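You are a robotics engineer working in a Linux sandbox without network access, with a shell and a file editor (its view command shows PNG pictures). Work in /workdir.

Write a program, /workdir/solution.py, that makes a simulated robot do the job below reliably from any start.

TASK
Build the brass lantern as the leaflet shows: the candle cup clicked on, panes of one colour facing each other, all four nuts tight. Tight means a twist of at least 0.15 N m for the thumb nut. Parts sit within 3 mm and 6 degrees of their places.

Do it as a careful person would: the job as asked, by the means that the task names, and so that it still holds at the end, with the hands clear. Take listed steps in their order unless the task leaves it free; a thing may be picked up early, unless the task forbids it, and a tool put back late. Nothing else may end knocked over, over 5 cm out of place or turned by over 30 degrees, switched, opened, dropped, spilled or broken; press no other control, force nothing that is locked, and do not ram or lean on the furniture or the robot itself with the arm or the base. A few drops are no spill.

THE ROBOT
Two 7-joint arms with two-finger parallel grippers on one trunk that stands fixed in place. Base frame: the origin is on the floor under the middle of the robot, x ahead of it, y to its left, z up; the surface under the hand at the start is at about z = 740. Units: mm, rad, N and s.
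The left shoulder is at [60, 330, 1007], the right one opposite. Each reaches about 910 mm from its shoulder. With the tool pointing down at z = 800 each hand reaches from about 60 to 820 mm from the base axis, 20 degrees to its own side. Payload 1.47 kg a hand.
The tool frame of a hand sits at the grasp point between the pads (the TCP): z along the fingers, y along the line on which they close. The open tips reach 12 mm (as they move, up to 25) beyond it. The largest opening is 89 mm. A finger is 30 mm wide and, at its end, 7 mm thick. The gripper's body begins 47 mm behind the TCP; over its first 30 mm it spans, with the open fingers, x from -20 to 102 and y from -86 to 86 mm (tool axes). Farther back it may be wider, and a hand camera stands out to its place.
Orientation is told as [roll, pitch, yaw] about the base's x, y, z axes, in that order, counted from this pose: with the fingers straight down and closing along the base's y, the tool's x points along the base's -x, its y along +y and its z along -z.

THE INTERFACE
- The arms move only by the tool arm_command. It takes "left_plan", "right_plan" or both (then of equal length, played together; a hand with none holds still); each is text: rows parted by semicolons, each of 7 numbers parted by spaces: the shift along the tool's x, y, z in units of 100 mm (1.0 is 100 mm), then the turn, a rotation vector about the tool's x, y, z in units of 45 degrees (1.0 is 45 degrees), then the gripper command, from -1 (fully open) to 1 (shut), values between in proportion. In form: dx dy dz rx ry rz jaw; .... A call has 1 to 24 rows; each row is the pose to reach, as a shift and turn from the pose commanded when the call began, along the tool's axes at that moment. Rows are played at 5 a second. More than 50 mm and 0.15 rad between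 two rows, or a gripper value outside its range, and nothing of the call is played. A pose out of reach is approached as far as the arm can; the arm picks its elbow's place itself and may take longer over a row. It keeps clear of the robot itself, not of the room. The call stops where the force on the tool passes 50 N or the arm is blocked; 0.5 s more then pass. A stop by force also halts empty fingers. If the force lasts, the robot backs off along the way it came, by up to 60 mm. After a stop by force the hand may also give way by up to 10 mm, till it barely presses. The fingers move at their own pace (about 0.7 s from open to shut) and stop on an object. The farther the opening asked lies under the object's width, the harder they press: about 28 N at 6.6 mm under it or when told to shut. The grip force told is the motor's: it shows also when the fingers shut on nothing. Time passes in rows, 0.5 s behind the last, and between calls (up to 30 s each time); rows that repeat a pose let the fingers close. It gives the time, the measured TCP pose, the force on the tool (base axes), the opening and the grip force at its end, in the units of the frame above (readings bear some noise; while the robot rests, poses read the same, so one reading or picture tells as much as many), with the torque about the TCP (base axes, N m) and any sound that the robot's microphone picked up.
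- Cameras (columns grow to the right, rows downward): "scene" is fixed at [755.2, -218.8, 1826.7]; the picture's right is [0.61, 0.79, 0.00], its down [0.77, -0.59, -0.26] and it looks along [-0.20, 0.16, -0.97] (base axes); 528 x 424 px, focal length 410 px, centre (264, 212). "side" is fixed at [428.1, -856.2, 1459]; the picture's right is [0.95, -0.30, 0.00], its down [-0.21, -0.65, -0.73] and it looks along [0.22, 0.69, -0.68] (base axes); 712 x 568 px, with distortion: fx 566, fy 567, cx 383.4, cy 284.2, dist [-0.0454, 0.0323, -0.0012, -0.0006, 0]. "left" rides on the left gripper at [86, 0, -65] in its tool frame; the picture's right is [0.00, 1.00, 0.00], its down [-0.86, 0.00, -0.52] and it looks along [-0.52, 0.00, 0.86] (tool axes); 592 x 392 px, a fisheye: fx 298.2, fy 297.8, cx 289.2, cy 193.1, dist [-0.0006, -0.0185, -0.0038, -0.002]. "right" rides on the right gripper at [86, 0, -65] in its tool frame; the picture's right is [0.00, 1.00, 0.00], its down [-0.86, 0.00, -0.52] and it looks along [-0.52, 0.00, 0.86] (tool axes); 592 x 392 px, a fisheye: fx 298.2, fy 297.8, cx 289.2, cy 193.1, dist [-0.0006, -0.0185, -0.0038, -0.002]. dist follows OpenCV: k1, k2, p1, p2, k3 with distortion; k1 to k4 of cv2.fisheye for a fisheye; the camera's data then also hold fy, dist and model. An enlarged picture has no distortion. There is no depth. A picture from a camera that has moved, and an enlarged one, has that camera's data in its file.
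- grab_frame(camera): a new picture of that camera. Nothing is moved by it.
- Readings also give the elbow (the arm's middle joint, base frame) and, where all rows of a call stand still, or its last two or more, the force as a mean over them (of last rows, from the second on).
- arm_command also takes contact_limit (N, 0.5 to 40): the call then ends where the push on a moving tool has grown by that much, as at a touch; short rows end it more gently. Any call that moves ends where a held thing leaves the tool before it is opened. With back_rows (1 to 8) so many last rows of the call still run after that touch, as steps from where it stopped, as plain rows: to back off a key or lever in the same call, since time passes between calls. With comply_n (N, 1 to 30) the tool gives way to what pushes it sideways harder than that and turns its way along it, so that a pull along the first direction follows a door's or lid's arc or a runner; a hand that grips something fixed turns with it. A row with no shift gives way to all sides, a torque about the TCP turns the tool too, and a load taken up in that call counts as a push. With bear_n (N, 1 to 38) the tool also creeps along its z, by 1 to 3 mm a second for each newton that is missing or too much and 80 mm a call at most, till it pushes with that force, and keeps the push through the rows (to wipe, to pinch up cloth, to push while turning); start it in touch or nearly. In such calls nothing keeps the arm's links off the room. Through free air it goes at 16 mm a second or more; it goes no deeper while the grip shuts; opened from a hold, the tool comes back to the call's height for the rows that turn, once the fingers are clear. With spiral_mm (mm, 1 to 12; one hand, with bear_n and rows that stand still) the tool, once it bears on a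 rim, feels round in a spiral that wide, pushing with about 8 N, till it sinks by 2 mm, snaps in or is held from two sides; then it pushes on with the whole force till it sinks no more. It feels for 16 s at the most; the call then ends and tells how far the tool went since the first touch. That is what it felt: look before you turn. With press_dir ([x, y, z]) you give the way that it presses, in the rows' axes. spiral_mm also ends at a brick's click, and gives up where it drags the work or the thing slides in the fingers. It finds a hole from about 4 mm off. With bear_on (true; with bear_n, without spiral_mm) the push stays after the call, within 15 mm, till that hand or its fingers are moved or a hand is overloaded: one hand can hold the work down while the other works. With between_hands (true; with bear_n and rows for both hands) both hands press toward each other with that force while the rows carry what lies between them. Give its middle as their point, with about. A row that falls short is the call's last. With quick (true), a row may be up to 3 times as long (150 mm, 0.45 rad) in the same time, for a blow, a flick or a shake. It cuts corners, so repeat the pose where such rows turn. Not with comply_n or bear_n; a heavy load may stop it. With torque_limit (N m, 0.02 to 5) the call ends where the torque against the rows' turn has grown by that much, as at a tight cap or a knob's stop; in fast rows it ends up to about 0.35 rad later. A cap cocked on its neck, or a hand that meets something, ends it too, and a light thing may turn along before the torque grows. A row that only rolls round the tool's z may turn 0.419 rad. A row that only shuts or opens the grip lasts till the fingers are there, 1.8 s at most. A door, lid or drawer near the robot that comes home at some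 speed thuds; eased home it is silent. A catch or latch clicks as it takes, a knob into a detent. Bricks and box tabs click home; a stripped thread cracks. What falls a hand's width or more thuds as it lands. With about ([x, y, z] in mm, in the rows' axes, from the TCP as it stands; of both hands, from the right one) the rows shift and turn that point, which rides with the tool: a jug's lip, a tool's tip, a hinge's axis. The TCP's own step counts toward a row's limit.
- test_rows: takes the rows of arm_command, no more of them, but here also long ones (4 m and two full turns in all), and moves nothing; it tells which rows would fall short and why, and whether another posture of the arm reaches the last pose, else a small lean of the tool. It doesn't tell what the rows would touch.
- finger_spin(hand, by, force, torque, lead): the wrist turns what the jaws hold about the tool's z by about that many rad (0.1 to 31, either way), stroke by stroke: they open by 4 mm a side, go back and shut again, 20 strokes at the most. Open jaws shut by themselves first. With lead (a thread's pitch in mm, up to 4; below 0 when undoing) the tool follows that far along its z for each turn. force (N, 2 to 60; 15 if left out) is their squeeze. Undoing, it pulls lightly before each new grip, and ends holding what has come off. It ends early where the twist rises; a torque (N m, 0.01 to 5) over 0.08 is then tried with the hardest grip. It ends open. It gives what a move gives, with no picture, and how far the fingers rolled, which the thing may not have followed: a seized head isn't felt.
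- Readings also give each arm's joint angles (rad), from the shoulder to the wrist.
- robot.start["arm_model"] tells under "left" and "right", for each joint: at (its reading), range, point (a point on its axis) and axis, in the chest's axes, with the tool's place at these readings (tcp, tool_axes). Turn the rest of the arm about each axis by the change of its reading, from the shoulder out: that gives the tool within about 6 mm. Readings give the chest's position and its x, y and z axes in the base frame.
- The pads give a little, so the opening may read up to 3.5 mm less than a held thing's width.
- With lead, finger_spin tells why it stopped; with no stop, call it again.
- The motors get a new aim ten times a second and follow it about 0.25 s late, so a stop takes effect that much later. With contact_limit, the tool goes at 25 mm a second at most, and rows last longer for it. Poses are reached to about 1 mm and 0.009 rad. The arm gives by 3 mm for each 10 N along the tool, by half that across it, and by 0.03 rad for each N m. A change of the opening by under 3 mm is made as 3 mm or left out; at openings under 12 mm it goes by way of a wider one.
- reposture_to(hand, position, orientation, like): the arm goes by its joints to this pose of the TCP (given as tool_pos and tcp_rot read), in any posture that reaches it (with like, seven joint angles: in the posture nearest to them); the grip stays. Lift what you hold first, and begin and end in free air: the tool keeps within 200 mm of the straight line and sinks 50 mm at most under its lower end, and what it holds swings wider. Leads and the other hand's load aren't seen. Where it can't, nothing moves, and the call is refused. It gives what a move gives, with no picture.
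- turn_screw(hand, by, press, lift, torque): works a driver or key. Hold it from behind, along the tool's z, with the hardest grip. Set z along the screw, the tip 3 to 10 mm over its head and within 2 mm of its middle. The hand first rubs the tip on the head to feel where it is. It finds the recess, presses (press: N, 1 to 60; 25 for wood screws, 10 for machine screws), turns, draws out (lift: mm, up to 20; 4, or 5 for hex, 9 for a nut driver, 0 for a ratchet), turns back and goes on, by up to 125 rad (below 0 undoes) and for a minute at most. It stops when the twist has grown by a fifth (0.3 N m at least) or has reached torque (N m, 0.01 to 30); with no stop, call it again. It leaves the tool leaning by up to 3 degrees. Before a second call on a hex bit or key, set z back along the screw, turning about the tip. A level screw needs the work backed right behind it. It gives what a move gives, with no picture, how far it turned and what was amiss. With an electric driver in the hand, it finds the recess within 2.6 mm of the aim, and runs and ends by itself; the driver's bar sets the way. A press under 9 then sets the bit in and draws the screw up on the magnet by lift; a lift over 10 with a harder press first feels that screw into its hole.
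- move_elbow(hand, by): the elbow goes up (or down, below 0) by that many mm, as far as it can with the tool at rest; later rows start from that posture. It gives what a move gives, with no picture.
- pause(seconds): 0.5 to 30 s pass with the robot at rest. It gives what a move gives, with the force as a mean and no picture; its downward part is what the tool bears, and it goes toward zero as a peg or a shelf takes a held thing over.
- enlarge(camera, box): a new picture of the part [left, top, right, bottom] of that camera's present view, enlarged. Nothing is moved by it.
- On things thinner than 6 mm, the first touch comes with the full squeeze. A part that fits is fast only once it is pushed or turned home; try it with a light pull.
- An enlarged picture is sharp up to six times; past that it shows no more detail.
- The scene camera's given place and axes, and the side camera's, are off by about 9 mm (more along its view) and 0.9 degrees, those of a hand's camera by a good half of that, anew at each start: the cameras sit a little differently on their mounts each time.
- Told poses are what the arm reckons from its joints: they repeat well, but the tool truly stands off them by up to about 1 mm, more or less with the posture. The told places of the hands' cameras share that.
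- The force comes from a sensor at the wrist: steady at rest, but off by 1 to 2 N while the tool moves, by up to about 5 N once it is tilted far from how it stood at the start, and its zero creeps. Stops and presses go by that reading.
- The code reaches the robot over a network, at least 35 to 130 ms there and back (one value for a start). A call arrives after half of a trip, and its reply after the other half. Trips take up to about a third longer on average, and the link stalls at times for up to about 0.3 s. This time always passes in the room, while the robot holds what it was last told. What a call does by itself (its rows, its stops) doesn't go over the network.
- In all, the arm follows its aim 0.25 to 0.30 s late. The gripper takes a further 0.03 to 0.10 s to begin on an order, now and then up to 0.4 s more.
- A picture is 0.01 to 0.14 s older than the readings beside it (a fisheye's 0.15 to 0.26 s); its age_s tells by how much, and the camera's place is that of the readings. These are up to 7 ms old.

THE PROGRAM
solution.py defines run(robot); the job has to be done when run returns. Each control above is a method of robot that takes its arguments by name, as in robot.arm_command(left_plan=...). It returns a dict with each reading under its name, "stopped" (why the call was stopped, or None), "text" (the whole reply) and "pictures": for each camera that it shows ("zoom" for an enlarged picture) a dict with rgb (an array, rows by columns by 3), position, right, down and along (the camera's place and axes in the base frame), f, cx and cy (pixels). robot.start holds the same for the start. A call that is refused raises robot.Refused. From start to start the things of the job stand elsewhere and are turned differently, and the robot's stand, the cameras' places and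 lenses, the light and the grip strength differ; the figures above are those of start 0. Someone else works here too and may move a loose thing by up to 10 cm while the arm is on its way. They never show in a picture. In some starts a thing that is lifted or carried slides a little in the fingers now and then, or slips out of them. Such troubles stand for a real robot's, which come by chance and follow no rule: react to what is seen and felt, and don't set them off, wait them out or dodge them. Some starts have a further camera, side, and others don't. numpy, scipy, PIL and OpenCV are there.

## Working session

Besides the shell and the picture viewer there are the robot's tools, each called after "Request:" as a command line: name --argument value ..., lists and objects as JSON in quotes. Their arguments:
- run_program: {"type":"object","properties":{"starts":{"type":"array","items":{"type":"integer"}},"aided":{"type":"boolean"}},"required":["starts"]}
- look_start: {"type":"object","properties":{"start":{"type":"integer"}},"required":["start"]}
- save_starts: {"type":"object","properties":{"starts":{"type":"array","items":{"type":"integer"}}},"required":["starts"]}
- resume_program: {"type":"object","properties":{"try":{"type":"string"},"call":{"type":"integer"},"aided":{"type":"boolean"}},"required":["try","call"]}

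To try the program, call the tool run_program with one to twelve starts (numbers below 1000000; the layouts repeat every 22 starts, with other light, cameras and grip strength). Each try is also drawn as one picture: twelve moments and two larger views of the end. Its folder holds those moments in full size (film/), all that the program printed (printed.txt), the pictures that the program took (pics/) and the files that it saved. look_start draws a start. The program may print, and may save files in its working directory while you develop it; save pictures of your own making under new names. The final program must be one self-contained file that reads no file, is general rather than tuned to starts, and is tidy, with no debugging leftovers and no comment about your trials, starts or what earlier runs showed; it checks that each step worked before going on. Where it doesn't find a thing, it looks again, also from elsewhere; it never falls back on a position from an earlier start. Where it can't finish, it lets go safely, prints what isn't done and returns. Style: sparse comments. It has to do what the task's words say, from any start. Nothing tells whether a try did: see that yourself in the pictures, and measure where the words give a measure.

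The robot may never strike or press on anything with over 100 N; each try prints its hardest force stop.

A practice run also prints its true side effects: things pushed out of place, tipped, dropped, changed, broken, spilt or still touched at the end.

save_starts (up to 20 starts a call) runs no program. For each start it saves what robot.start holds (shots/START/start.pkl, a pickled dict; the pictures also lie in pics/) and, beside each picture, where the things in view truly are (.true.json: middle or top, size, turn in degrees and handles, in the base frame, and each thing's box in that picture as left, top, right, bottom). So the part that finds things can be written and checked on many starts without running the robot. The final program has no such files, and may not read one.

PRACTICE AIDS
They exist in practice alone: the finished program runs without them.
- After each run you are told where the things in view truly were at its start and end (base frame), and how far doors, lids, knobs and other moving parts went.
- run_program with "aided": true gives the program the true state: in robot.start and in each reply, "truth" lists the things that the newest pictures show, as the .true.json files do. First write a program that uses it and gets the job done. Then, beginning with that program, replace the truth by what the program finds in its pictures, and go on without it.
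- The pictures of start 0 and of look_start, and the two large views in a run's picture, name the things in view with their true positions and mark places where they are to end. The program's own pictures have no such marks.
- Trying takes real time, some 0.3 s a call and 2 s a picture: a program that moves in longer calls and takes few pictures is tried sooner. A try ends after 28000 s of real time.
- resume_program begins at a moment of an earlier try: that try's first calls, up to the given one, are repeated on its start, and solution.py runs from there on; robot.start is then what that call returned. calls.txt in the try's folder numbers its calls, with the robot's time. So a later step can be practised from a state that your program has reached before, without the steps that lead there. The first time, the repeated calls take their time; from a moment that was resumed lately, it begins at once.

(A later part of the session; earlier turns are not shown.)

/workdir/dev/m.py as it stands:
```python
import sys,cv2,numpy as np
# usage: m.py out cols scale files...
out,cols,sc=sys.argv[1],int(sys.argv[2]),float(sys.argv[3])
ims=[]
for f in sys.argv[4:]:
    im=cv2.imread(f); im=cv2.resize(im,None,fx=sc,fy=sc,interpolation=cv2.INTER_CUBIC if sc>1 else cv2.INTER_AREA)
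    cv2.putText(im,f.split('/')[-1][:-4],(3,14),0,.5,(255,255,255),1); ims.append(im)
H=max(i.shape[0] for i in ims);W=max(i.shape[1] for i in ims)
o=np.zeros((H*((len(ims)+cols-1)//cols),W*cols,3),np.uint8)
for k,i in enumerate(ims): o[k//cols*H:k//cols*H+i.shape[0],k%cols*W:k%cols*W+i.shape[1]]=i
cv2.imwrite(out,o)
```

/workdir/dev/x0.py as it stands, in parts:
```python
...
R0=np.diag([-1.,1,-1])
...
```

View /workdir/v/a.png

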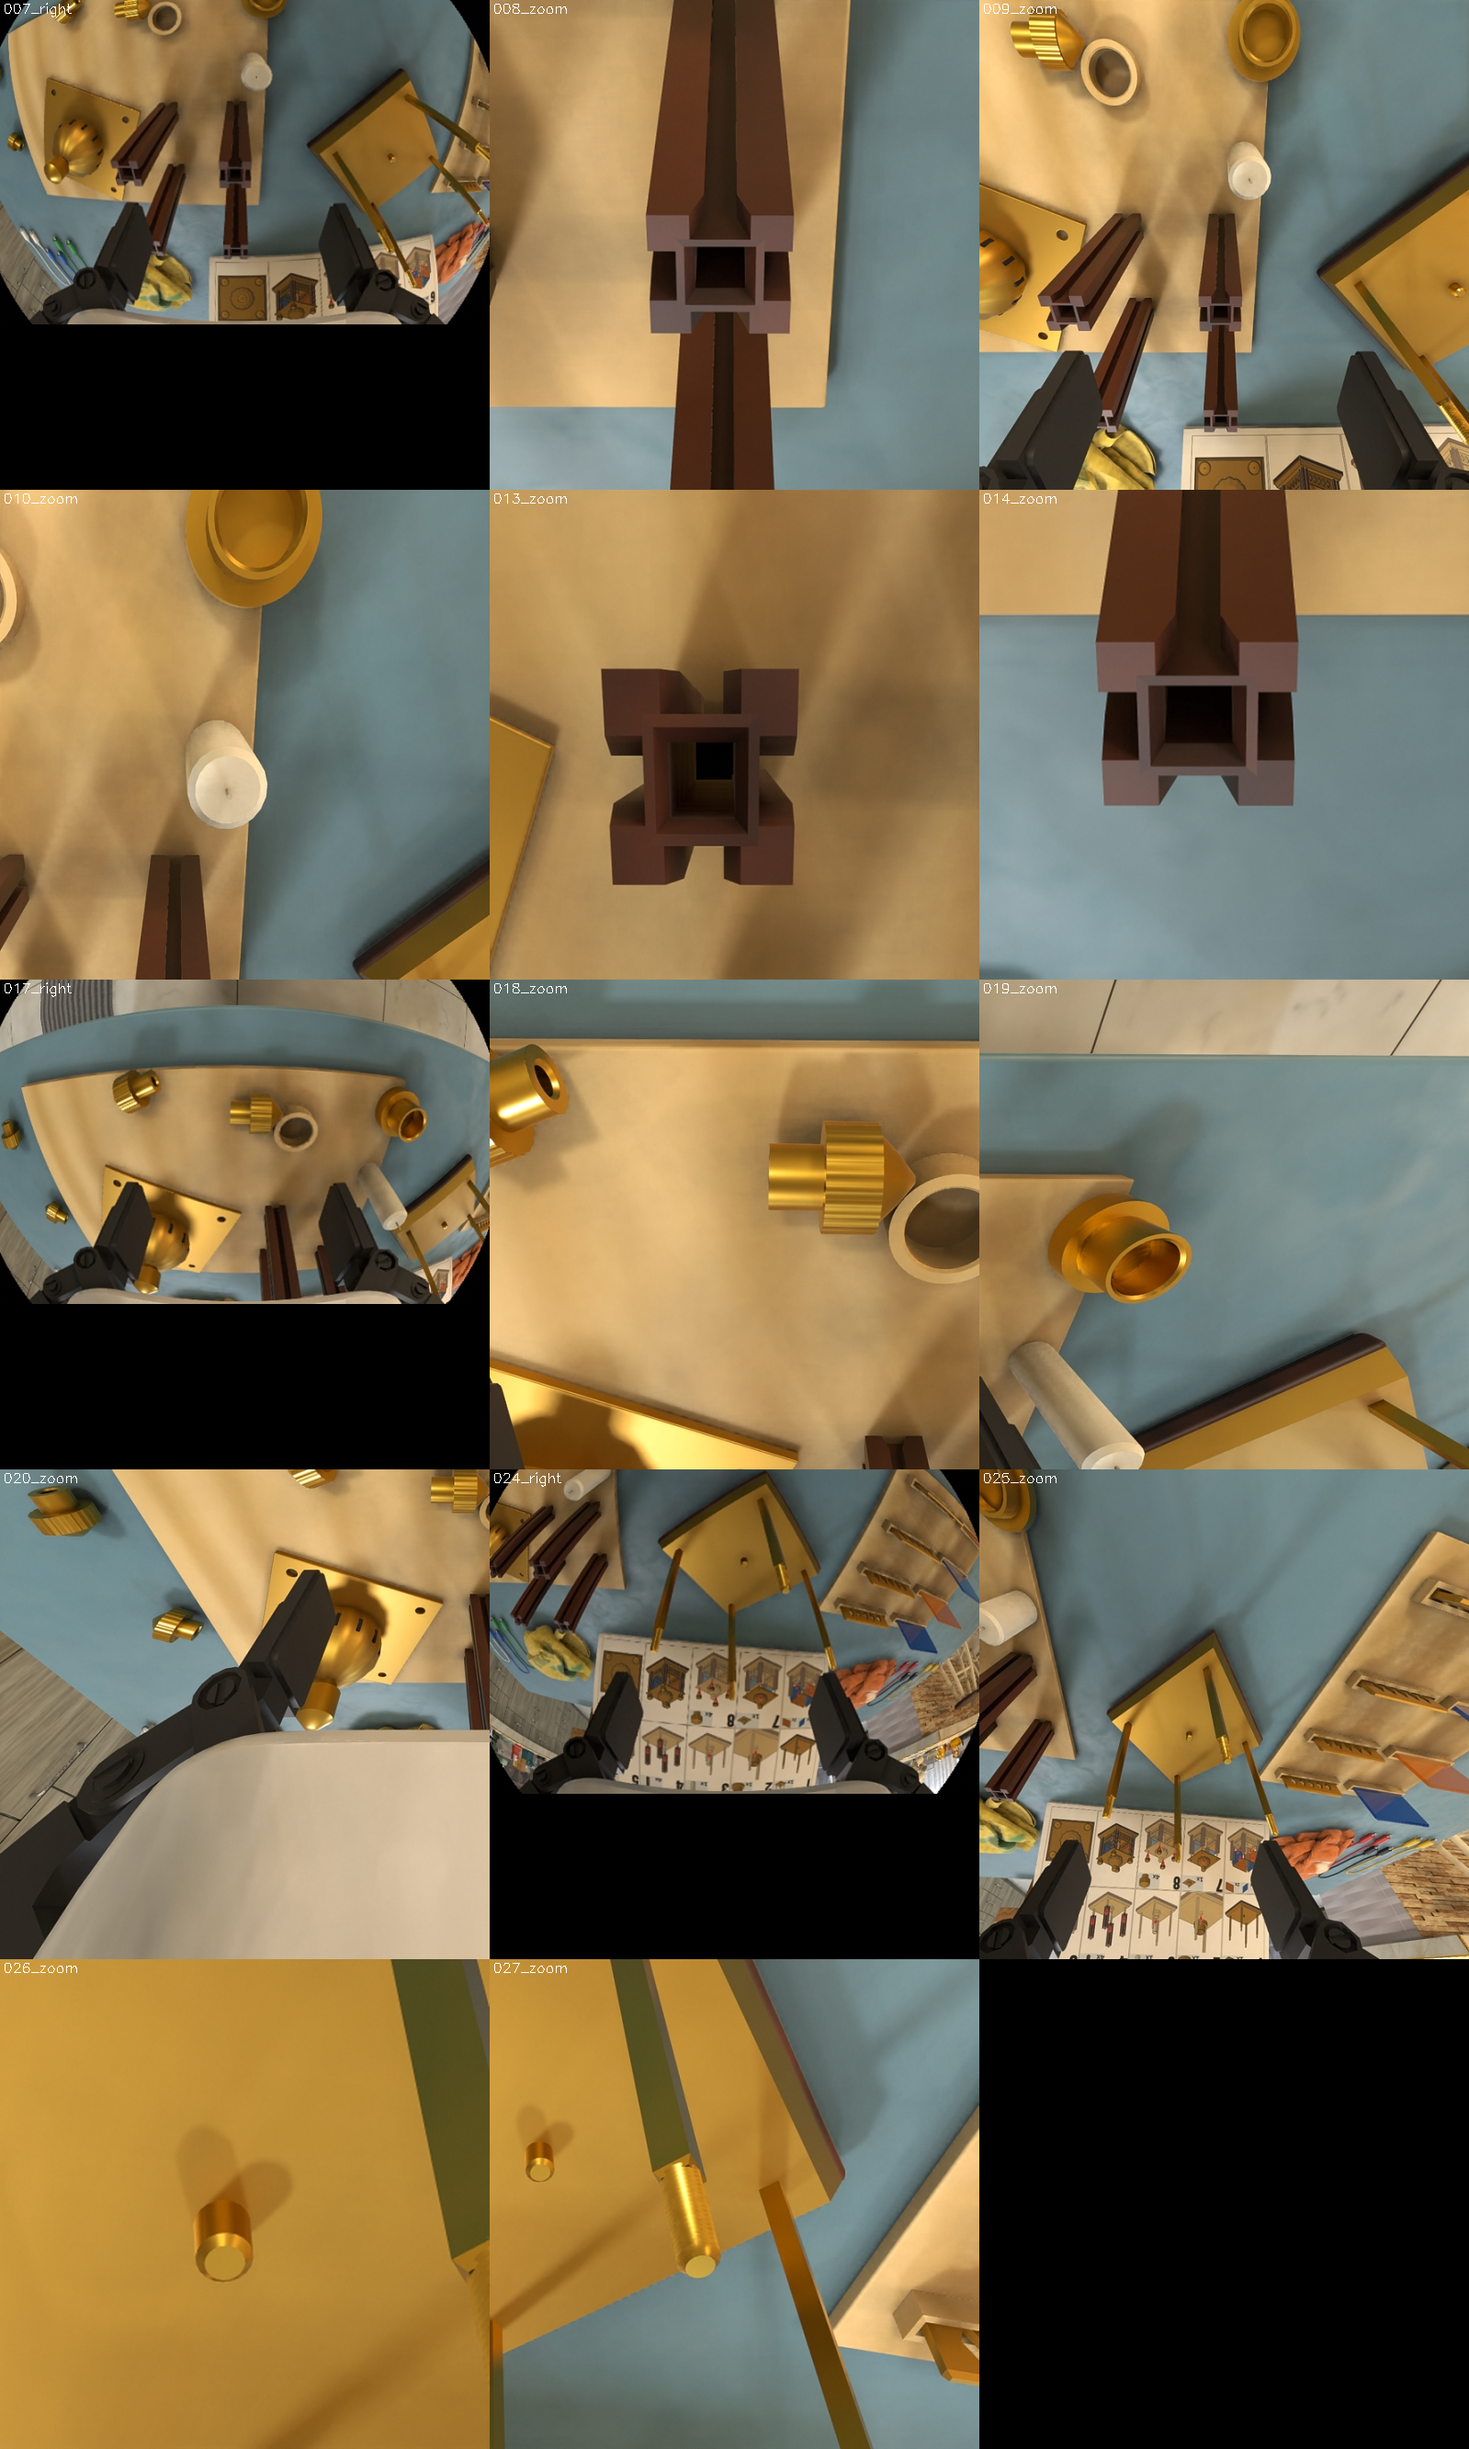

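```bash
cd /workdir
cat > dev/x1.py <<'E'
import numpy as np, json, os, time, pickle
from scipy.spatial.transform import Rotation as Rot
def rot(v): return Rot.from_rotvec(v).as_matrix()
DOWN=np.diag([1.,-1,-1])
def ori(psi=0,tilt=0,roll=0):
    # tilt>0 raises the camera side
    return rot([0,0,np.radians(psi)])@rot([0,-np.radians(tilt),0])@rot([np.radians(roll),0,0])@DOWN
def split(R,near):
    z=R[:,2]; ax=np.cross([0,0,-1.],z); n=np.linalg.norm(ax)
    v=ax/n*np.arctan2(n,-z[2]) if n>1e-9 else np.zeros(3)
    x=(rot(-v)@R)[:,0]; psi=np.arctan2(x[1],x[0])
    return near+(psi-near+np.pi)%(2*np.pi)-np.pi,v
class B:
    def __init__(s,robot):
        s.r=robot; s.last=dict(robot.start); s.jaw={h:1-2*min(88.9,s.last[h+'_opening'])/88.9 if s.last[h+'_gripper_force']<1 else 1 for h in('left','right')}; s.log=[]
        s.n=0
    def call(s,name,**k):
        r=getattr(s.r,name)(**k); s.n+=1
        s.last.update({a:b for a,b in r.items()})
        return r
    def pose(s,h):
        return np.array(s.last[h+'_tool_pos']),Rot.from_euler('xyz',s.last[h+'_tcp_rot']).as_matrix()@np.diag([-1.,1,-1])
    def armdir(s,h,p):
        return np.arctan2(p[1]-(330 if h=='left' else -330),p[0]-60)
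    def psi(s,h):
        p,R=s.pose(h); q7=s.last[h+'_joint angles'][6]
        return split(R,s.armdir(h,p)+(q7 if h=='left' else -q7))
    def go(s,h,p,R=None,jaw=None,step=40,still=1,show=True,**k):
        p=np.array(p,float)
        p0,Ra=s.pose(h)
        if R is None: R=Ra
        if jaw is not None: s.jaw[h]=jaw
        a0,v0=s.psi(h); a1,v1=split(R,s.armdir(h,p))
        n=int(max(1,np.ceil(1.3*np.linalg.norm(p-p0)/step),np.ceil(1.3*np.hypot(a1-a0,np.linalg.norm(v1-v0))/.14)))
        t=np.arange(1,n+1)/n; t=t-.25*np.sin(2*np.pi*t)/(2*np.pi); t=np.r_[t,[1]*still]
        P=[(p0+(p-p0)*u,rot(v0+(v1-v0)*u)@rot([0,0,a0+(a1-a0)*u])@DOWN) for u in t]
        base=(p0,Ra)
        m=int(np.ceil(len(P)/24)); 
        for part in np.array_split(np.arange(len(P)),m):
            rows=';'.join(' '.join('%.5f'%v for v in [*(base[1].T@(P[i][0]-base[0])/100),*(Rot.from_matrix(base[1].T@P[i][1]).as_rotvec()/(np.pi/4)),s.jaw[h]]) for i in part)
            r=s.call('arm_command',**{h+'_plan':rows},**k); base=P[part[-1]]
            if r['stopped']: break
        p1,R1=s.pose(h)
        if show: print(s.n,'go',h,np.round(p,1),'err',np.round(p1-p,1),np.round(Rot.from_matrix(R1@R.T).as_rotvec(),3),'t',r['time'],r['stopped'],'F',r[h+'_force'],'T',r[h+'_torque'],'op',r[h+'_opening'],r[h+'_gripper_force'],'q7',r[h+'_joint angles'][6])
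        return r
    def grip(s,h,w,n=1):
        s.jaw[h]=np.clip(1-2*w/88.9,-1,1)
        r=s.call('arm_command',**{h+'_plan':';'.join(['0 0 0 0 0 0 %.4f'%s.jaw[h]]*n)})
        print(s.n,'grip',h,w,'t',r['time'],r['stopped'],'F',r[h+'_force'],'T',r[h+'_torque'],'op',r[h+'_opening'],r[h+'_gripper_force'])
        return r
    def keep(s,h,tag,pic):
        s.log.append(dict(tag=tag,hand=h,pic=pic,n=s.n,poses={k:s.pose(k) for k in('left','right')},opening={k:s.last[k+'_opening'] for k in('left','right')}))
        pickle.dump(s.log,open('log.pkl','wb'))
    def frame(s,h,tag=''):
        z=s.call('grab_frame',camera=h)['pictures'][h]; s.keep(h,tag,z); return z
    def zoom(s,h,P,half,tag=''):
        p,R=s.pose(h)
        c=p+R@[86,0,-65]; a=np.radians(31.22)
        M=np.array([[0,1,0],[-np.cos(a),0,-np.sin(a)],[-np.sin(a),0,np.cos(a)]])@R.T
        v=M@(np.array(P)-c); th=np.arctan2(np.hypot(v[0],v[1]),v[2]); 
        u=np.array([289.2,193.1])+298*th*v[:2]/np.hypot(v[0],v[1])
        w=298*np.arctan(half/np.linalg.norm(v))
        box=[int(max(0,u[0]-w)),int(max(0,u[1]-w)),int(min(592,u[0]+w)),int(min(392,u[1]+w))]
        try: r=s.call('enlarge',camera=h,box=box)
        except s.r.Refused as e: print('refused',box,e); return
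        z=r['pictures']['zoom']; s.keep(h,tag,z)
        return z
    def aim(s,h,P,dist,psi,tilt,roll=0,**k):
        R=ori(psi,tilt,roll); a=np.radians(31.22)
        c=np.array(P)-dist*(R@[-np.sin(a),0,np.cos(a)])
        return s.go(h,c-R@[86,0,-65],R,still=3,**k)
def T(robot,name):
    return [t for t in robot.start['truth'] if t['name']==name]
E
cat dev/x1.py - > solution.py <<'E'
def run(robot):
    b=B(robot); t=time.time()
    b.go('left',[450,330,1020],ori(-20,20))
    b.go('right',[480,-330,1020],ori(20,20))
    for P,psi,tilt,roll,d in [([620,-260,750],0,31,0,330),([620,-260,750],70,10,-10,330),([620,-260,750],140,0,0,340),([620,-260,750],-70,10,10,330),([620,-260,750],-120,0,0,340),([620,-260,750],10,55,0,340),([690,-30,750],25,31,0,340),([690,-30,750],25,50,0,340)]:
        b.aim('right',P,d,psi,tilt,roll); b.frame('right','ba')
        if P[0]==690: b.zoom('right',[692,-4,800],110,'foot')
    b.zoom('right',[622,-4,880],25,'tip');b.zoom('right',[692,-4,765],25,'stud')
    b.aim('right',[692,-4,790],290,110,10,-20); b.frame('right','ba'); b.zoom('right',[692,-4,800],110,'foot')
    b.zoom('right',[692,-74,880],25,'tip');b.zoom('right',[692,-4,765],25,'stud');b.zoom('right',[692,-100,750],25,'corner')
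    b.aim('right',[682,-357,780],230,0,31); b.frame('right','ba'); b.zoom('right',[682,-357,780],90,'roof')
    b.aim('right',[682,-357,780],230,-90,-10); b.frame('right','ba'); b.zoom('right',[682,-357,780],90,'roof'); b.zoom('right',[682,-357,800],40,'roof')
    b.go('right',[560,-300,930],ori(0,31))
    b.aim('right',[548,-262,760],180,0,31); b.frame('right','ba'); b.zoom('right',[548,-262,760],40,'nut'); b.zoom('right',[544,-155,762],25,'cup')
    b.go('right',[545,-230,900],ori(160,0),still=3); b.frame('right','ba');  b.zoom('right',[548,-262,760],40,'nut'); b.zoom('right',[544,-155,762],25,'cup'); b.zoom('right',[605,-163,780],40,'candle')
    b.go('right',[450,-330,1020],ori(20,20))
    for P,psi,tilt,roll,d in [([640,250,760],0,31,0,300),([640,250,760],-70,10,10,300),([640,250,760],-140,0,0,320),([640,250,760],70,10,-10,300),([640,250,760],120,0,0,320),([640,250,760],-10,55,0,300),([690,30,750],-25,31,0,340)]:
        b.aim('left',P,d,psi,tilt,roll); b.frame('left','ba')
    b.zoom('left',[692,-4,800],110,'foot')
    b.go('left',[540,250,900],ori(-160,0),still=3); b.frame('left','ba'); b.zoom('left',[544,196,770],55,'panel'); b.zoom('left',[547,316,785],60,'pane'); b.zoom('left',[609,193,770],55,'panel')
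    b.go('left',[600,230,900],ori(-90,0),still=3); b.frame('left','ba'); b.zoom('left',[609,193,770],55,'panel'); b.zoom('left',[616,313,785],60,'pane')
    # the right gripper as seen by the left camera
    b.go('left',[400,150,1000],ori(-90,60))
    b.go('right',[450,-130,950],ori(90,0),still=3)
    b.go('left',[450,60,930],ori(-90,90),still=3)
    for w in (89,45,0):
        b.grip('right',w,4); b.zoom('left',[450,-130,1020],130,'gripper')
    b.go('right',[450,-130,950],ori(0,0),still=3)
    b.zoom('left',[470,-130,1020],130,'gripper'); b.frame('left','gripper')
    b.go('right',[450,-130,950],ori(-90,0),still=3)
    for w in (0,22,45,67,89):
        b.grip('right',w,4); b.zoom('left',[450,-130,1000],100,'gripper'); b.zoom('right',[450,-130,945],65,'own')
    print(time.time()-t)
E
```

```text
(no output)
```

Request:
run_program --starts '[1]'

```text
start 1: the program ran to its end; ended at 154 s after 106 calls; force stops 0; side effects: none; picture: runs/004_start1/film.png
truly, at the start (base frame, mm): lantern foot middle [692.0, -4.0, 816.0], turned 44.0 degrees; short candle middle [605.0, -163.0, 779.0], turned 134.0 degrees; corner post middle [720.0, -243.0, 804.0], turned -90.0 degrees; pierced panel middle [544.0, 196.0, 767.0], turned -93.0 degrees; orange pane middle [547.0, 316.0, 785.0], turned -93.0 degrees; corner post middle [720.0, -177.0, 804.0], turned -90.0 degrees; pierced panel middle [609.0, 193.0, 767.0], turned -93.0 degrees; blue pane middle [616.0, 313.0, 785.0], turned -93.0 degrees; corner post middle [650.0, -177.0, 804.0], turned -90.0 degrees; pierced panel middle [675.0, 190.0, 767.0], turned -93.0 degrees; orange pane middle [679.0, 310.0, 785.0], turned -93.0 degrees; corner post middle [650.0, -243.0, 804.0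], turned -90.0 degrees; pierced panel middle [741.0, 187.0, 767.0], turned -93.0 degrees; blue pane middle [745.0, 307.0, 785.0], turned -93.0 degrees; domed roof middle [682.0, -357.0, 786.0], turned -113.0 degrees; candle cup middle [544.0, -155.0, 762.0], turned 163.0 degrees
truly, at the end (base frame, mm): lantern foot middle [692.0, -4.0, 816.0], turned 44.0 degrees; short candle middle [605.0, -163.0, 779.0], turned 134.0 degrees; corner post middle [720.0, -243.0, 804.0], turned -90.0 degrees; pierced panel middle [544.0, 196.0, 767.0], turned -93.0 degrees; orange pane middle [547.0, 316.0, 785.0], turned -93.0 degrees; corner post middle [720.0, -177.0, 804.0], turned -90.0 degrees; pierced panel middle [609.0, 193.0, 767.0], turned -93.0 degrees; blue pane middle [616.0, 313.0, 785.0], turned -93.0 degrees; corner post middle [650.0, -177.0, 804.0], turned -90.0 degrees; pierced panel middle [675.0, 190.0, 767.0], turned -93.0 degrees; orange pane middle [679.0, 310.0, 785.0], turned -93.0 degrees; corner post middle [650.0, -243.0, 804.0], turned -90.0 degrees; pierced panel middle [741.0, 187.0, 767.0], turned -93.0 degrees; blue pane middle [745.0, 307.0, 785.0], turned -93.0 degrees; domed roof middle [682.0, -357.0, 786.0], turned -113.0 degrees; candle cup middle [544.0, -155.0, 762.0], turned 163.0 degrees
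8 0.0 q7 -1.044
56 go left [578.8 198.7 968.7] err [ 0.2  0.3 -0.3] [-0.001  0.002  0.002] t 89.6 None F [-0.1, 0.0, 0.1] T [-0.01, -0.01, -0.01] op 88.8 0.1 q7 -2.168
59 go left [620.9 294.9 957.8] err [-0.1  0.3  0.9] [ 0.     0.006 -0.001] t 98.3 None F [0.5, -0.2, -0.2] T [0.03, 0.06, 0.01] op 88.8 0.0 q7 1.372
61 go left [600.1 319.2 968.7] err [-0.1 -0.4 -0.5] [ 0.001 -0.002 -0.002] t 101.3 None F [0.0, 0.2, 0.2] T [-0.03, -0.01, 0.0] op 88.8 0.0 q7 2.065
64 go left [524.7 270.3 926.8] err [ 0.2 -0.4 -0.2] [-0.001  0.     0.002] t 107.7 None F [2.6, 0.2, -0.9] T [-0.02, 0.09, -0.08] op 88.8 0.1 q7 0.007
66 go left [654.7  46.5 990. ] err [-0.1  0.2  0.6] [-0.001 -0.002 -0.001] t 112.2 None F [1.0, 0.6, -0.4] T [-0.09, 0.1, -0.07] op 88.8 0.1 q7 0.442
70 go left [540. 250. 900.] err [-0.5 -0.2  0. ] [-0.001 -0.003 -0.002] t 118.7 None F [-0.2, 0.2, 0.1] T [-0.02, -0.04, 0.0] op 88.8 0.1 q7 -2.035
75 go left [600. 230. 900.] err [0.4 0.  0.2] [0.002 0.004 0.   ] t 122.6 None F [-0.5, 0.1, 0.1] T [-0.02, -0.07, 0.0] op 88.8 0.1 q7 -0.944
79 go left [ 400.  150. 1000.] err [-0.3 -0.1 -0.5] [ 0.    -0.007  0.001] t 125.7 None F [0.2, 1.5, 0.2] T [-0.08, 0.0, -0.01] op 88.8 0.0 q7 -1.134
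80 go right [ 450. -130.  950.] err [ 0.4 -0.3 -0.7] [-0.002 -0.001 -0.007] t 129.3 None F [-0.2, -0.1, -0.2] T [0.02, -0.04, 0.0] op 88.8 0.2 q7 -1.124
81 go left [450.  60. 930.] err [-0.5  0.  -0.4] [ 0.     0.005 -0.002] t 131.4 None F [1.0, 1.5, -0.1] T [0.0, -0.02, -0.13] op 88.8 0.0 q7 -1.541
82 grip right 89 t 132.8 None F [-0.1, -0.2, -0.1] T [0.04, -0.02, -0.01] op 88.8 0.1
84 grip right 45 t 134.7 None F [-0.2, 0.0, -0.3] T [0.01, -0.04, -0.01] op 44.7 0.0
86 grip right 0 t 136.5 None F [-0.3, -0.2, -0.2] T [0.04, -0.04, -0.01] op 0.0 22.3
88 go right [ 450. -130.  950.] err [ 0.6  0.2 -0.5] [-0.004  0.002  0.005] t 140.9 None F [-0.2, 0.0, -0.4] T [0.0, -0.03, 0.0] op 0.0 23.0 q7 0.433
91 go right [ 450. -130.  950.] err [-0.2  0.   0.4] [0.001 0.004 0.   ] t 145.2 None F [-0.1, -0.1, 0.2] T [0.02, -0.02, -0.01] op 0.0 22.4 q7 1.997
92 grip right 0 t 146.6 None F [-0.3, 0.0, -0.2] T [0.01, -0.04, -0.01] op 0.0 23.0
95 grip right 22 t 148.4 None F [-0.1, -0.2, 0.0] T [0.03, -0.02, -0.01] op 22.1 0.0
98 grip right 45 t 150.2 None F [0.0, 0.0, 0.2] T [0.01, 0.0, -0.01] op 44.7 0.0
101 grip right 67 t 152.0 None F [0.2, 0.0, -0.2] T [0.0, 0.02, -0.01] op 66.8 0.0
104 grip right 89 t 153.8 None F [-0.2, 0.0, 0.1] T [0.0, -0.03, -0.01] op 88.8 0.1
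192.26365613937378
```

```bash
cd /workdir; python3 - <<'E'
import pickle
L=pickle.load(open('runs/004_start1/log.pkl','rb'))
print([(i,l['n'],l['tag']) for i,l in enumerate(L)])
E
P=runs/004_start1/pics; ls $P | grep png | tr '\n' ' '; python3 dev/m.py v/a.png 4 0.65 $P/083_zoom.png $P/085_zoom.png $P/087_zoom.png $P/089_zoom.png $P/093_zoom.png $P/099_zoom.png $P/105_zoom.png $P/106_zoom.png
```

```text
[(0, 6, 'ba'), (1, 8, 'ba'), (2, 10, 'ba'), (3, 13, 'ba'), (4, 15, 'ba'), (5, 18, 'ba'), (6, 20, 'ba'), (7, 21, 'foot'), (8, 23, 'ba'), (9, 24, 'foot'), (10, 25, 'tip'), (11, 26, 'stud'), (12, 28, 'ba'), (13, 29, 'foot'), (14, 30, 'tip'), (15, 31, 'stud'), (16, 32, 'corner'), (17, 34, 'ba'), (18, 35, 'roof'), (19, 37, 'ba'), (20, 38, 'roof'), (21, 39, 'roof'), (22, 42, 'ba'), (23, 43, 'nut'), (24, 44, 'cup'), (25, 47, 'ba'), (26, 48, 'nut'), (27, 49, 'cup'), (28, 50, 'candle'), (29, 53, 'ba'), (30, 55, 'ba'), (31, 57, 'ba'), (32, 60, 'ba'), (33, 62, 'ba'), (34, 65, 'ba'), (35, 67, 'ba'), (36, 68, 'foot'), (37, 71, 'ba'), (38, 72, 'panel'), (39, 73, 'pane'), (40, 74, 'panel'), (41, 76, 'ba'), (42, 77, 'panel'), (43, 78, 'pane'), (44, 83, 'gripper'), (45, 85, 'gripper'), (46, 87, 'gripper'), (47, 89, 'gripper'), (48, 90, 'gripper'), (49, 93, 'gripper'), (50, 94, 'own'), (51, 96, 'gripper'), (52, 97, 'own'), (53, 99, 'gripper'), (54, 100, 'own'), (55, 102, 'gripper'), (56, 103, 'own'), (57, 105, 'gripper'), (58, 106, 'own')]
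000_left.png 000_right.png 000_scene.png 000_side.png 008_right.png 011_right.png 013_right.png 017_right.png 020_right.png 024_right.png 026_right.png 027_zoom.png 030_right.png 031_zoom.png 032_zoom.png 033_zoom.png 035_right.png 036_zoom.png 037_zoom.png 038_zoom.png 039_zoom.png 042_right.png 043_zoom.png 045_right.png 046_zoom.png 047_zoom.png 051_right.png 052_zoom.png 053_zoom.png 057_right.png 058_zoom.png 059_zoom.png 060_zoom.png 064_left.png 067_left.png 069_left.png 073_left.png 076_left.png 080_left.png 082_left.png 083_zoom.png 087_left.png 088_zoom.png 089_zoom.png 090_zoom.png 093_left.png 094_zoom.png 095_zoom.png 101_zoom.png 103_zoom.png 106_zoom.png 108_zoom.png 109_left.png 113_zoom.png 114_zoom.png 116_zoom.png 117_zoom.png 119_zoom.png 120_zoom.png 122_zoom.png 123_zoom.png 126_zoom.png 127_zoom.png [ WARN:0@0.024] global loadsave.cpp:275 findDecoder imread_('runs/004_start1/pics/085_zoom.png'): can't open/read file: check file path/integrity
Traceback (most recent call last):
  File "/workdir/dev/m.py", line 6, in <module>
    im=cv2.imread(f); im=cv2.resize(im,None,fx=sc,fy=sc,interpolation=cv2.INTER_CUBIC if sc>1 else cv2.INTER_AREA)
                         ~~~~~~~~~~^^^^^^^^^^^^^^^^^^^^^^^^^^^^^^^^^^^^^^^^^^^^^^^^^^^^^^^^^^^^^^^^^^^^^^^^^^^^^^^
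cv2.error: OpenCV(4.12.0) /io/opencv/modules/imgproc/src/resize.cpp:4208: error: (-215:Assertion failed) !ssize.empty() in function 'resize'
```

View /workdir/v/a.png

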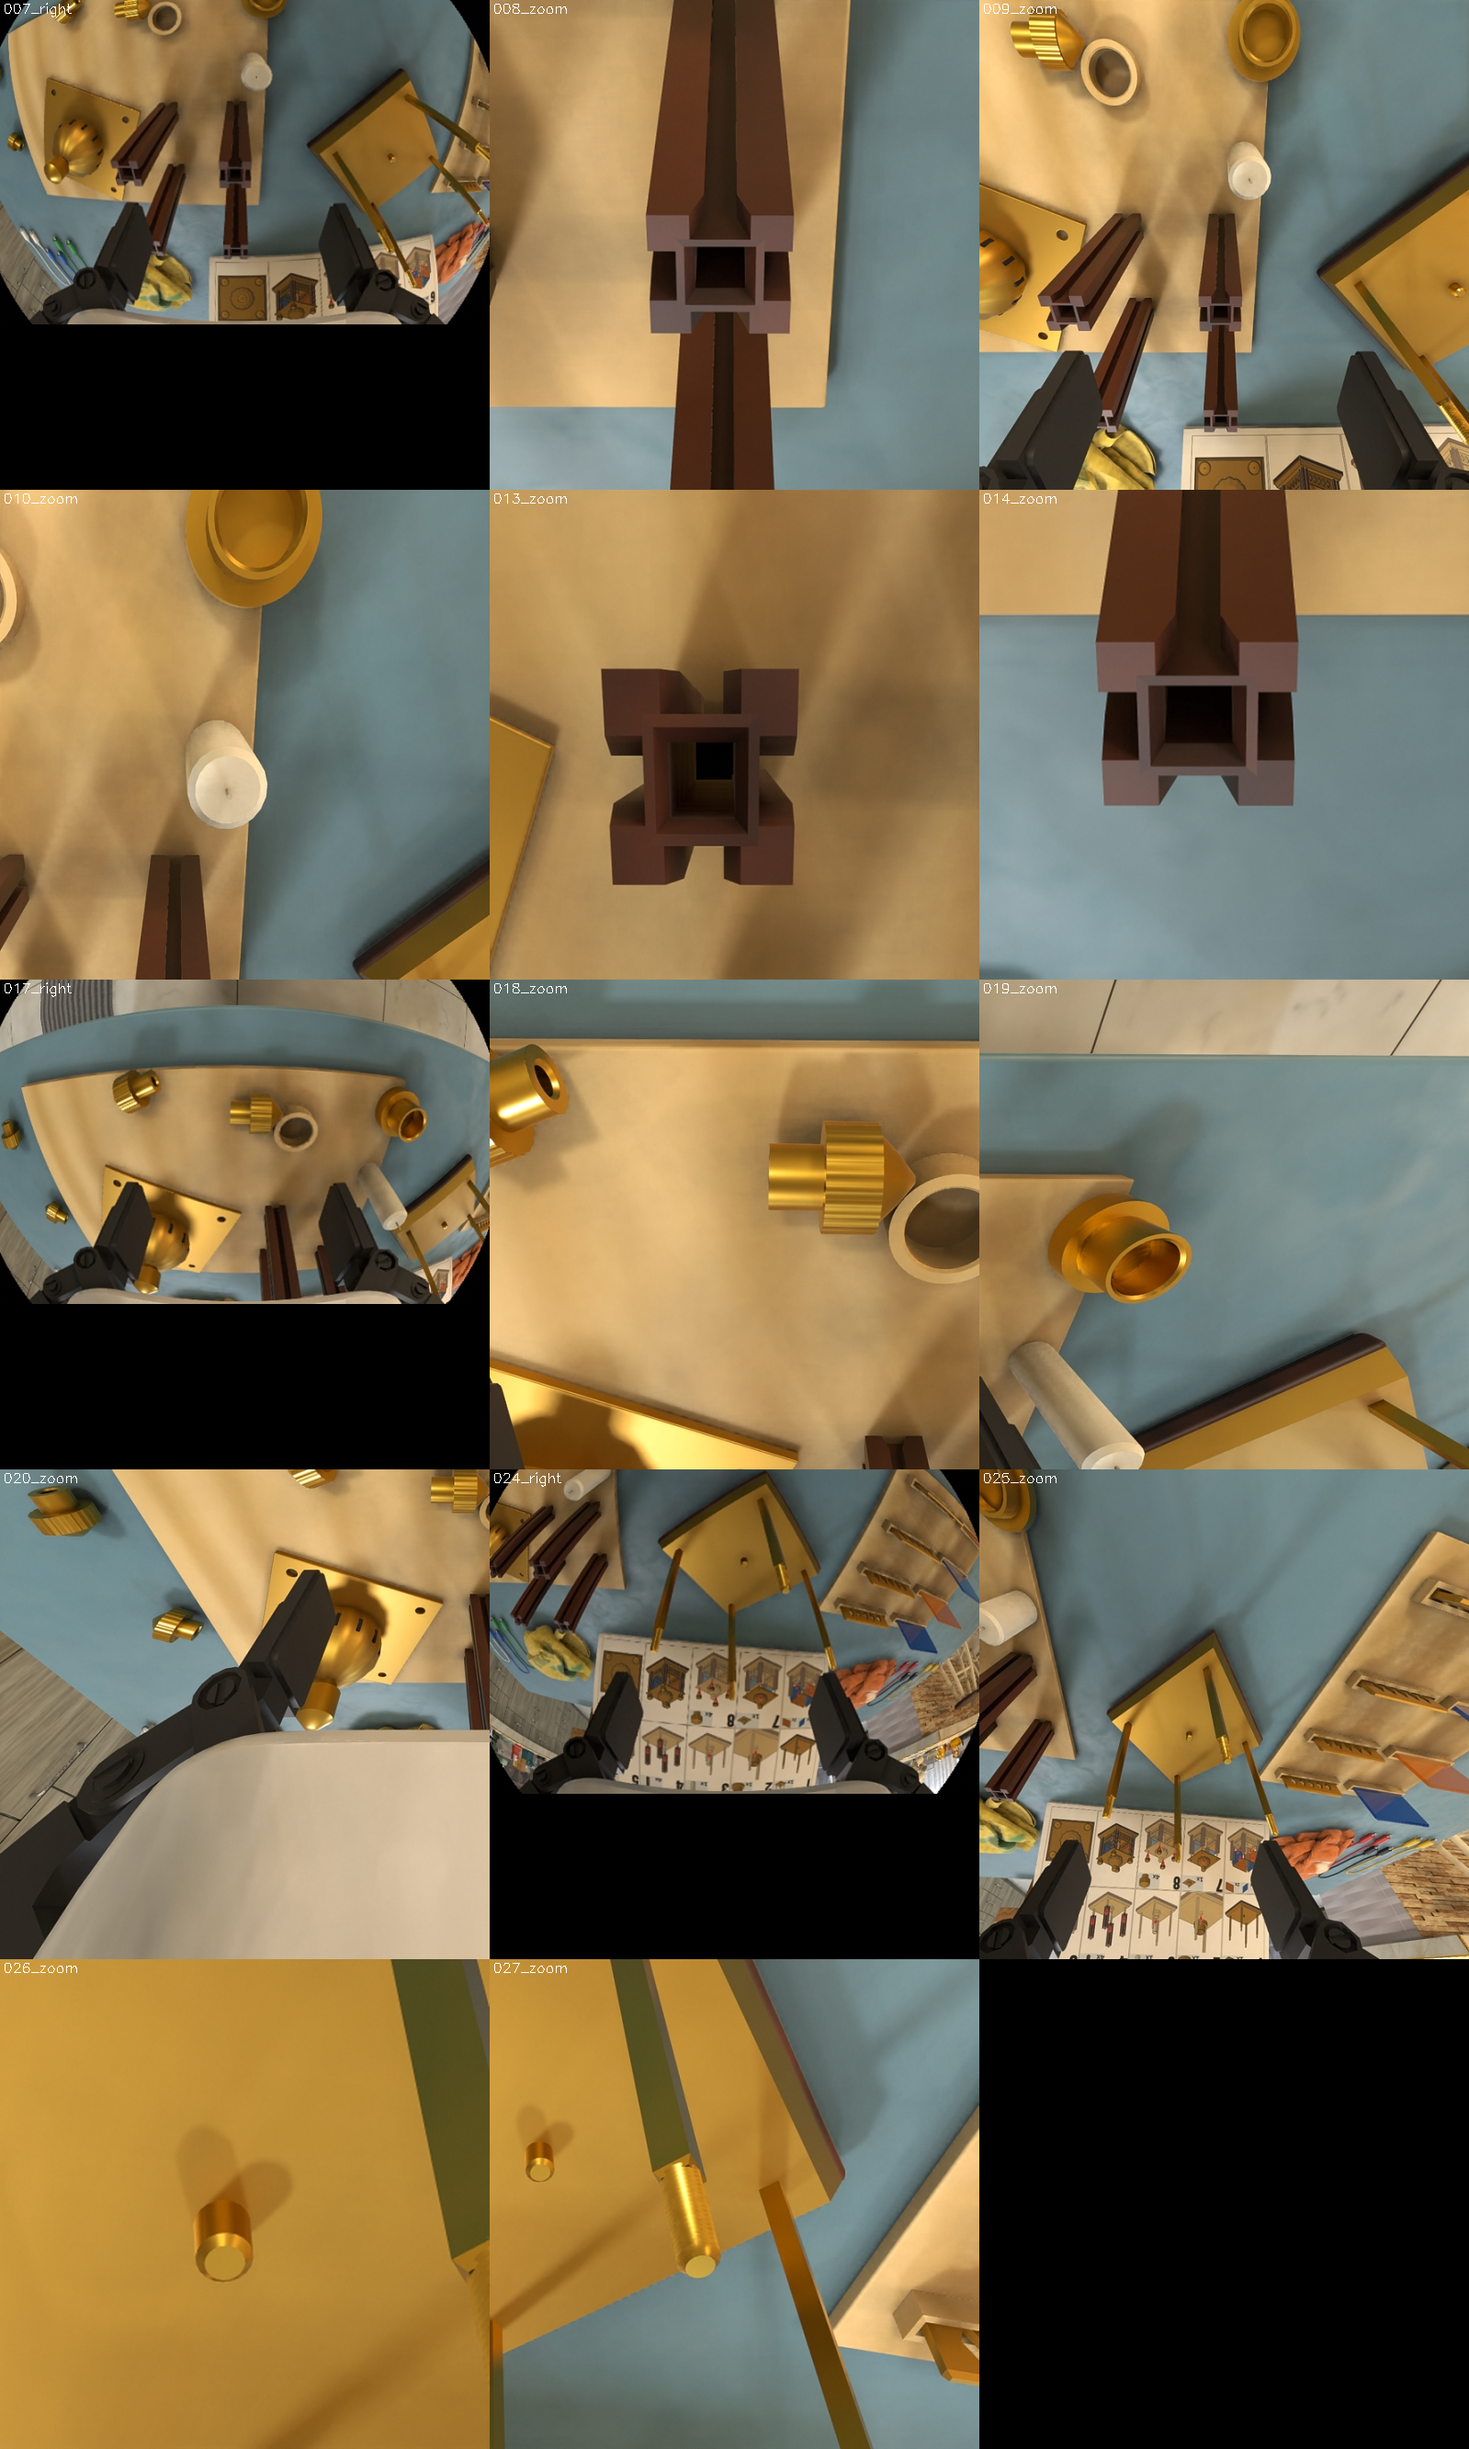

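```bash
cd /workdir; cat > dev/cam.py <<'E'
import numpy as np, cv2, pickle
from scipy.spatial.transform import Rotation as Rot
def rot(v): return Rot.from_rotvec(v).as_matrix()
class Cam:
    def __init__(s,pic,mount=np.zeros(6)):
        s.pic=pic; s.rgb=pic['rgb']; s.f=np.array([pic['f'],pic.get('fy',pic['f'])]); s.c=np.array([pic['cx'],pic['cy']])-.5
        s.k=pic.get('dist'); s.fish=pic.get('model')=='fisheye'
        A=np.array([pic['right'],pic['down'],pic['along']]).T; u,_,vt=np.linalg.svd(A); s.R0=u@vt; s.p0=np.array(pic['position']); s.set(mount)
    def set(s,m):
        s.p=s.p0+s.R0@m[:3]; s.R=s.R0@rot(m[3:])
    def px(s,P):
        v=(np.asarray(P)-s.p)@s.R
        if not s.fish: return v[...,:2]/v[...,2:]*s.f+s.c
        r=np.hypot(v[...,0],v[...,1])+1e-9; t=np.arctan2(r,v[...,2]); k=s.k; t2=t*t
        return v[...,:2]*(t*(1+t2*(k[0]+t2*(k[1]+t2*(k[2]+t2*k[3]))))/r)[...,None]*s.f+s.c
    def ray(s,u):
        x=(np.asarray(u,float)-s.c)/s.f
        if s.fish:
            d=np.linalg.norm(x,axis=-1)+1e-9; t=d.copy(); k=s.k
            for _ in range(12): t2=t*t; t=d/(1+t2*(k[0]+t2*(k[1]+t2*(k[2]+t2*k[3]))))
            v=np.concatenate([x*(np.sin(t)/d)[...,None],np.cos(t)[...,None]],-1)
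        else: v=np.concatenate([x,np.ones(x.shape[:-1]+(1,))],-1)
        return (v/np.linalg.norm(v,axis=-1,keepdims=True))@s.R.T
    def plane(s,o,a,b,ra,rb,res,grid=10):
        A,Bq=np.meshgrid(np.arange(ra[0],ra[1],res),np.arange(rb[0],rb[1],res))
        u=s.px(np.asarray(o)+A[...,None]*np.asarray(a)+Bq[...,None]*np.asarray(b)).astype(np.float32)
        im=cv2.remap(s.rgb[...,::-1].copy(),u[...,0],u[...,1],cv2.INTER_CUBIC)
        if grid:
            o2=im.copy()
            for x in np.arange(np.ceil(ra[0]/grid)*grid,ra[1],grid):
                X=int(round((x-ra[0])/res)); cv2.line(o2,(X,0),(X,9999),(0,255,0),1)
                if round(x/grid)%2==0:
                  for q in (im,o2): cv2.putText(q,'%g'%x,(X+1,10),0,.35,(255,255,255),1)
            for y in np.arange(np.ceil(rb[0]/grid)*grid,rb[1],grid):
                Y=int(round((y-rb[0])/res)); cv2.line(o2,(0,Y),(9999,Y),(0,255,0),1)
                if round(y/grid)%2==0:
                  for q in (im,o2): cv2.putText(q,'%g'%y,(1,Y-1),0,.35,(255,255,255),1)
            im=cv2.addWeighted(im,.8,o2,.2,0)
        return im
def tile(ims,cols,out):
    H=max(i.shape[0] for i in ims);W=max(i.shape[1] for i in ims)
    o=np.zeros((H*((len(ims)+cols-1)//cols),W*cols,3),np.uint8)
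    for k,i in enumerate(ims): o[k//cols*H:k//cols*H+i.shape[0],k%cols*W:k%cols*W+i.shape[1]]=i
    cv2.imwrite(out,o)
E
cat > dev/ba.py <<'E'
import sys; sys.path.insert(0,'/workdir/dev')
from cam import *
from scipy.optimize import least_squares
def ba(L,hand,free=True):
    C=[Cam(l['pic']) for l in L if l['tag']=='ba' and l['hand']==hand]
    sift=cv2.SIFT_create(contrastThreshold=.02,enable_precise_upscale=True); F=[]
    for c in C:
        k,d=sift.detectAndCompute(cv2.cvtColor(c.rgb,cv2.COLOR_RGB2GRAY),None); F.append((np.array([p.pt for p in k]),d))
    M=[]
    for i in range(len(C)):
        for j in range(i):
            m=[a for a,b in cv2.BFMatcher().knnMatch(F[i][1],F[j][1],k=2) if a.distance<.75*b.distance]
            if not m: continue
            u=F[i][0][[a.queryIdx for a in m]]; v=F[j][0][[a.trainIdx for a in m]]; k=np.linalg.norm(u-v,axis=1)>3
            M.append((i,j,C[i].ray(u[k])@C[i].R,C[j].ray(v[k])@C[j].R))
    def res(x,full=False):
        for n,c in enumerate(C): c.set(x[:6]+(x[6+6*n:12+6*n] if len(x)>6 else 0))
        out=[]
        for i,j,a,b in M:
            a=a@C[i].R.T; b=b@C[j].R.T; t=C[j].p-C[i].p; n1=np.cross(t,a); n2=np.cross(t,b)
            out.append(298*np.sum(n1*b,1)/np.sqrt((n1**2).sum(1)+(n2**2).sum(1)))
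        return np.concatenate(out)
    x=np.zeros(6)
    for s in (4,1.5,.5): x=least_squares(res,x,loss='cauchy',f_scale=s,x_scale=[1,1,1,.003,.003,.003]).x
    r=res(x); print(hand,len(r),(abs(r)<1).sum(),np.median(abs(r)),np.round(x[:3],2),np.round(np.degrees(x[3:]),3))
    if free:
        sc=np.tile([.4,.4,.4,.001,.001,.001],len(C))
        def r2(y):
            r=res(y)/.3; return np.r_[np.sign(r)*np.sqrt(4*np.log1p(r*r/4)),y[6:]/sc]
        y=least_squares(r2,np.r_[x,0*sc],x_scale=np.r_[[1,1,1,.003,.003,.003],sc]).x
        r=res(y); print(np.median(abs(r)),np.round(y[:3],2),np.round(np.degrees(y[3:6]),3)); print(np.round(y[6:].reshape(-1,6)*[1,1,1,1e3,1e3,1e3],2)); x=y[:6]
    return x
if __name__=='__main__':
    L=pickle.load(open(sys.argv[1]+'/log.pkl','rb'))
    pickle.dump({h:ba(L,h) for h in('left','right')},open(sys.argv[1]+'/mount.pkl','wb'))
E
python3 dev/ba.py runs/004_start1; python3 - <<'E'
import sys; sys.path.insert(0,'dev')
from cam import *
L=pickle.load(open('runs/004_start1/log.pkl','rb')); M=pickle.load(open('runs/004_start1/mount.pkl','rb'))
ims=[]
for i in (47,46,49,53,57):
    c=Cam(L[i]['pic'],M['left']); p,R=L[i]['poses']['right']
    ims.append(c.plane(p,R[:,0] if i==47 else R[:,1],R[:,2],(-60,120) if i==47 else (-90,90),(-170,40),.36))
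tile(ims,3,'v/a.png')
E
```

```text
left 2163 755 10.944212037162638 [-0.45 -1.78 -5.23] [-0.225 -0.572 -0.045]
11.13624032531326 [-1.49 -1.91 -4.85] [-0.209 -0.442 -0.061]
[[ 0.27 -0.6   0.25 -1.39 -0.87  0.27]
 [ 0.24 -0.14 -0.25  0.52  0.17  1.21]
 [-0.18  0.17 -0.48 -0.6   1.42  0.18]
 [-0.16 -0.12 -0.07  1.13 -0.84  0.32]
 [-0.34 -0.54  0.48 -0.24  1.31  0.25]
 [-0.12  0.34  0.53 -0.32  0.02  2.28]
 [-0.09  0.04 -0.64  0.07  0.93 -0.6 ]
 [-0.09  0.82 -0.24  1.02 -0.32 -2.83]
 [ 0.48  0.03  0.42 -0.18 -1.81 -1.08]]
right 5323 1908 11.070592313177569 [ 1.69  2.15 -6.38] [ 0.024  0.058 -0.117]
10.928807938913051 [ 2.02  1.74 -5.94] [ 0.004 -0.004 -0.007]
[[ 0.33 -0.62 -0.58 -1.41 -0.61  0.5 ]
 [-0.64  0.16  0.49  0.2   1.54 -1.48]
 [ 0.24  0.15  0.04  0.64 -1.07  0.2 ]
 [-0.19 -0.13 -0.    0.12  1.03  0.77]
 [ 0.24 -0.49  0.29 -0.01 -0.03  0.68]
 [ 0.19  0.47  0.45 -0.48 -0.41 -0.6 ]
 [-0.29  0.81 -0.4   2.16  0.45  0.82]
 [-0.11 -0.24  0.12 -0.76  0.62 -0.09]
 [ 0.42 -0.09 -0.26 -1.9   0.18 -0.15]
 [-0.03  0.11 -0.24  0.12 -1.44  1.08]
 [-0.18 -0.07  0.38  0.49  0.17 -1.32]
 [-0.06 -0.2  -0.38  0.11  0.2  -0.3 ]
 [ 0.09  0.15  0.09  0.71 -0.63 -0.13]]
```

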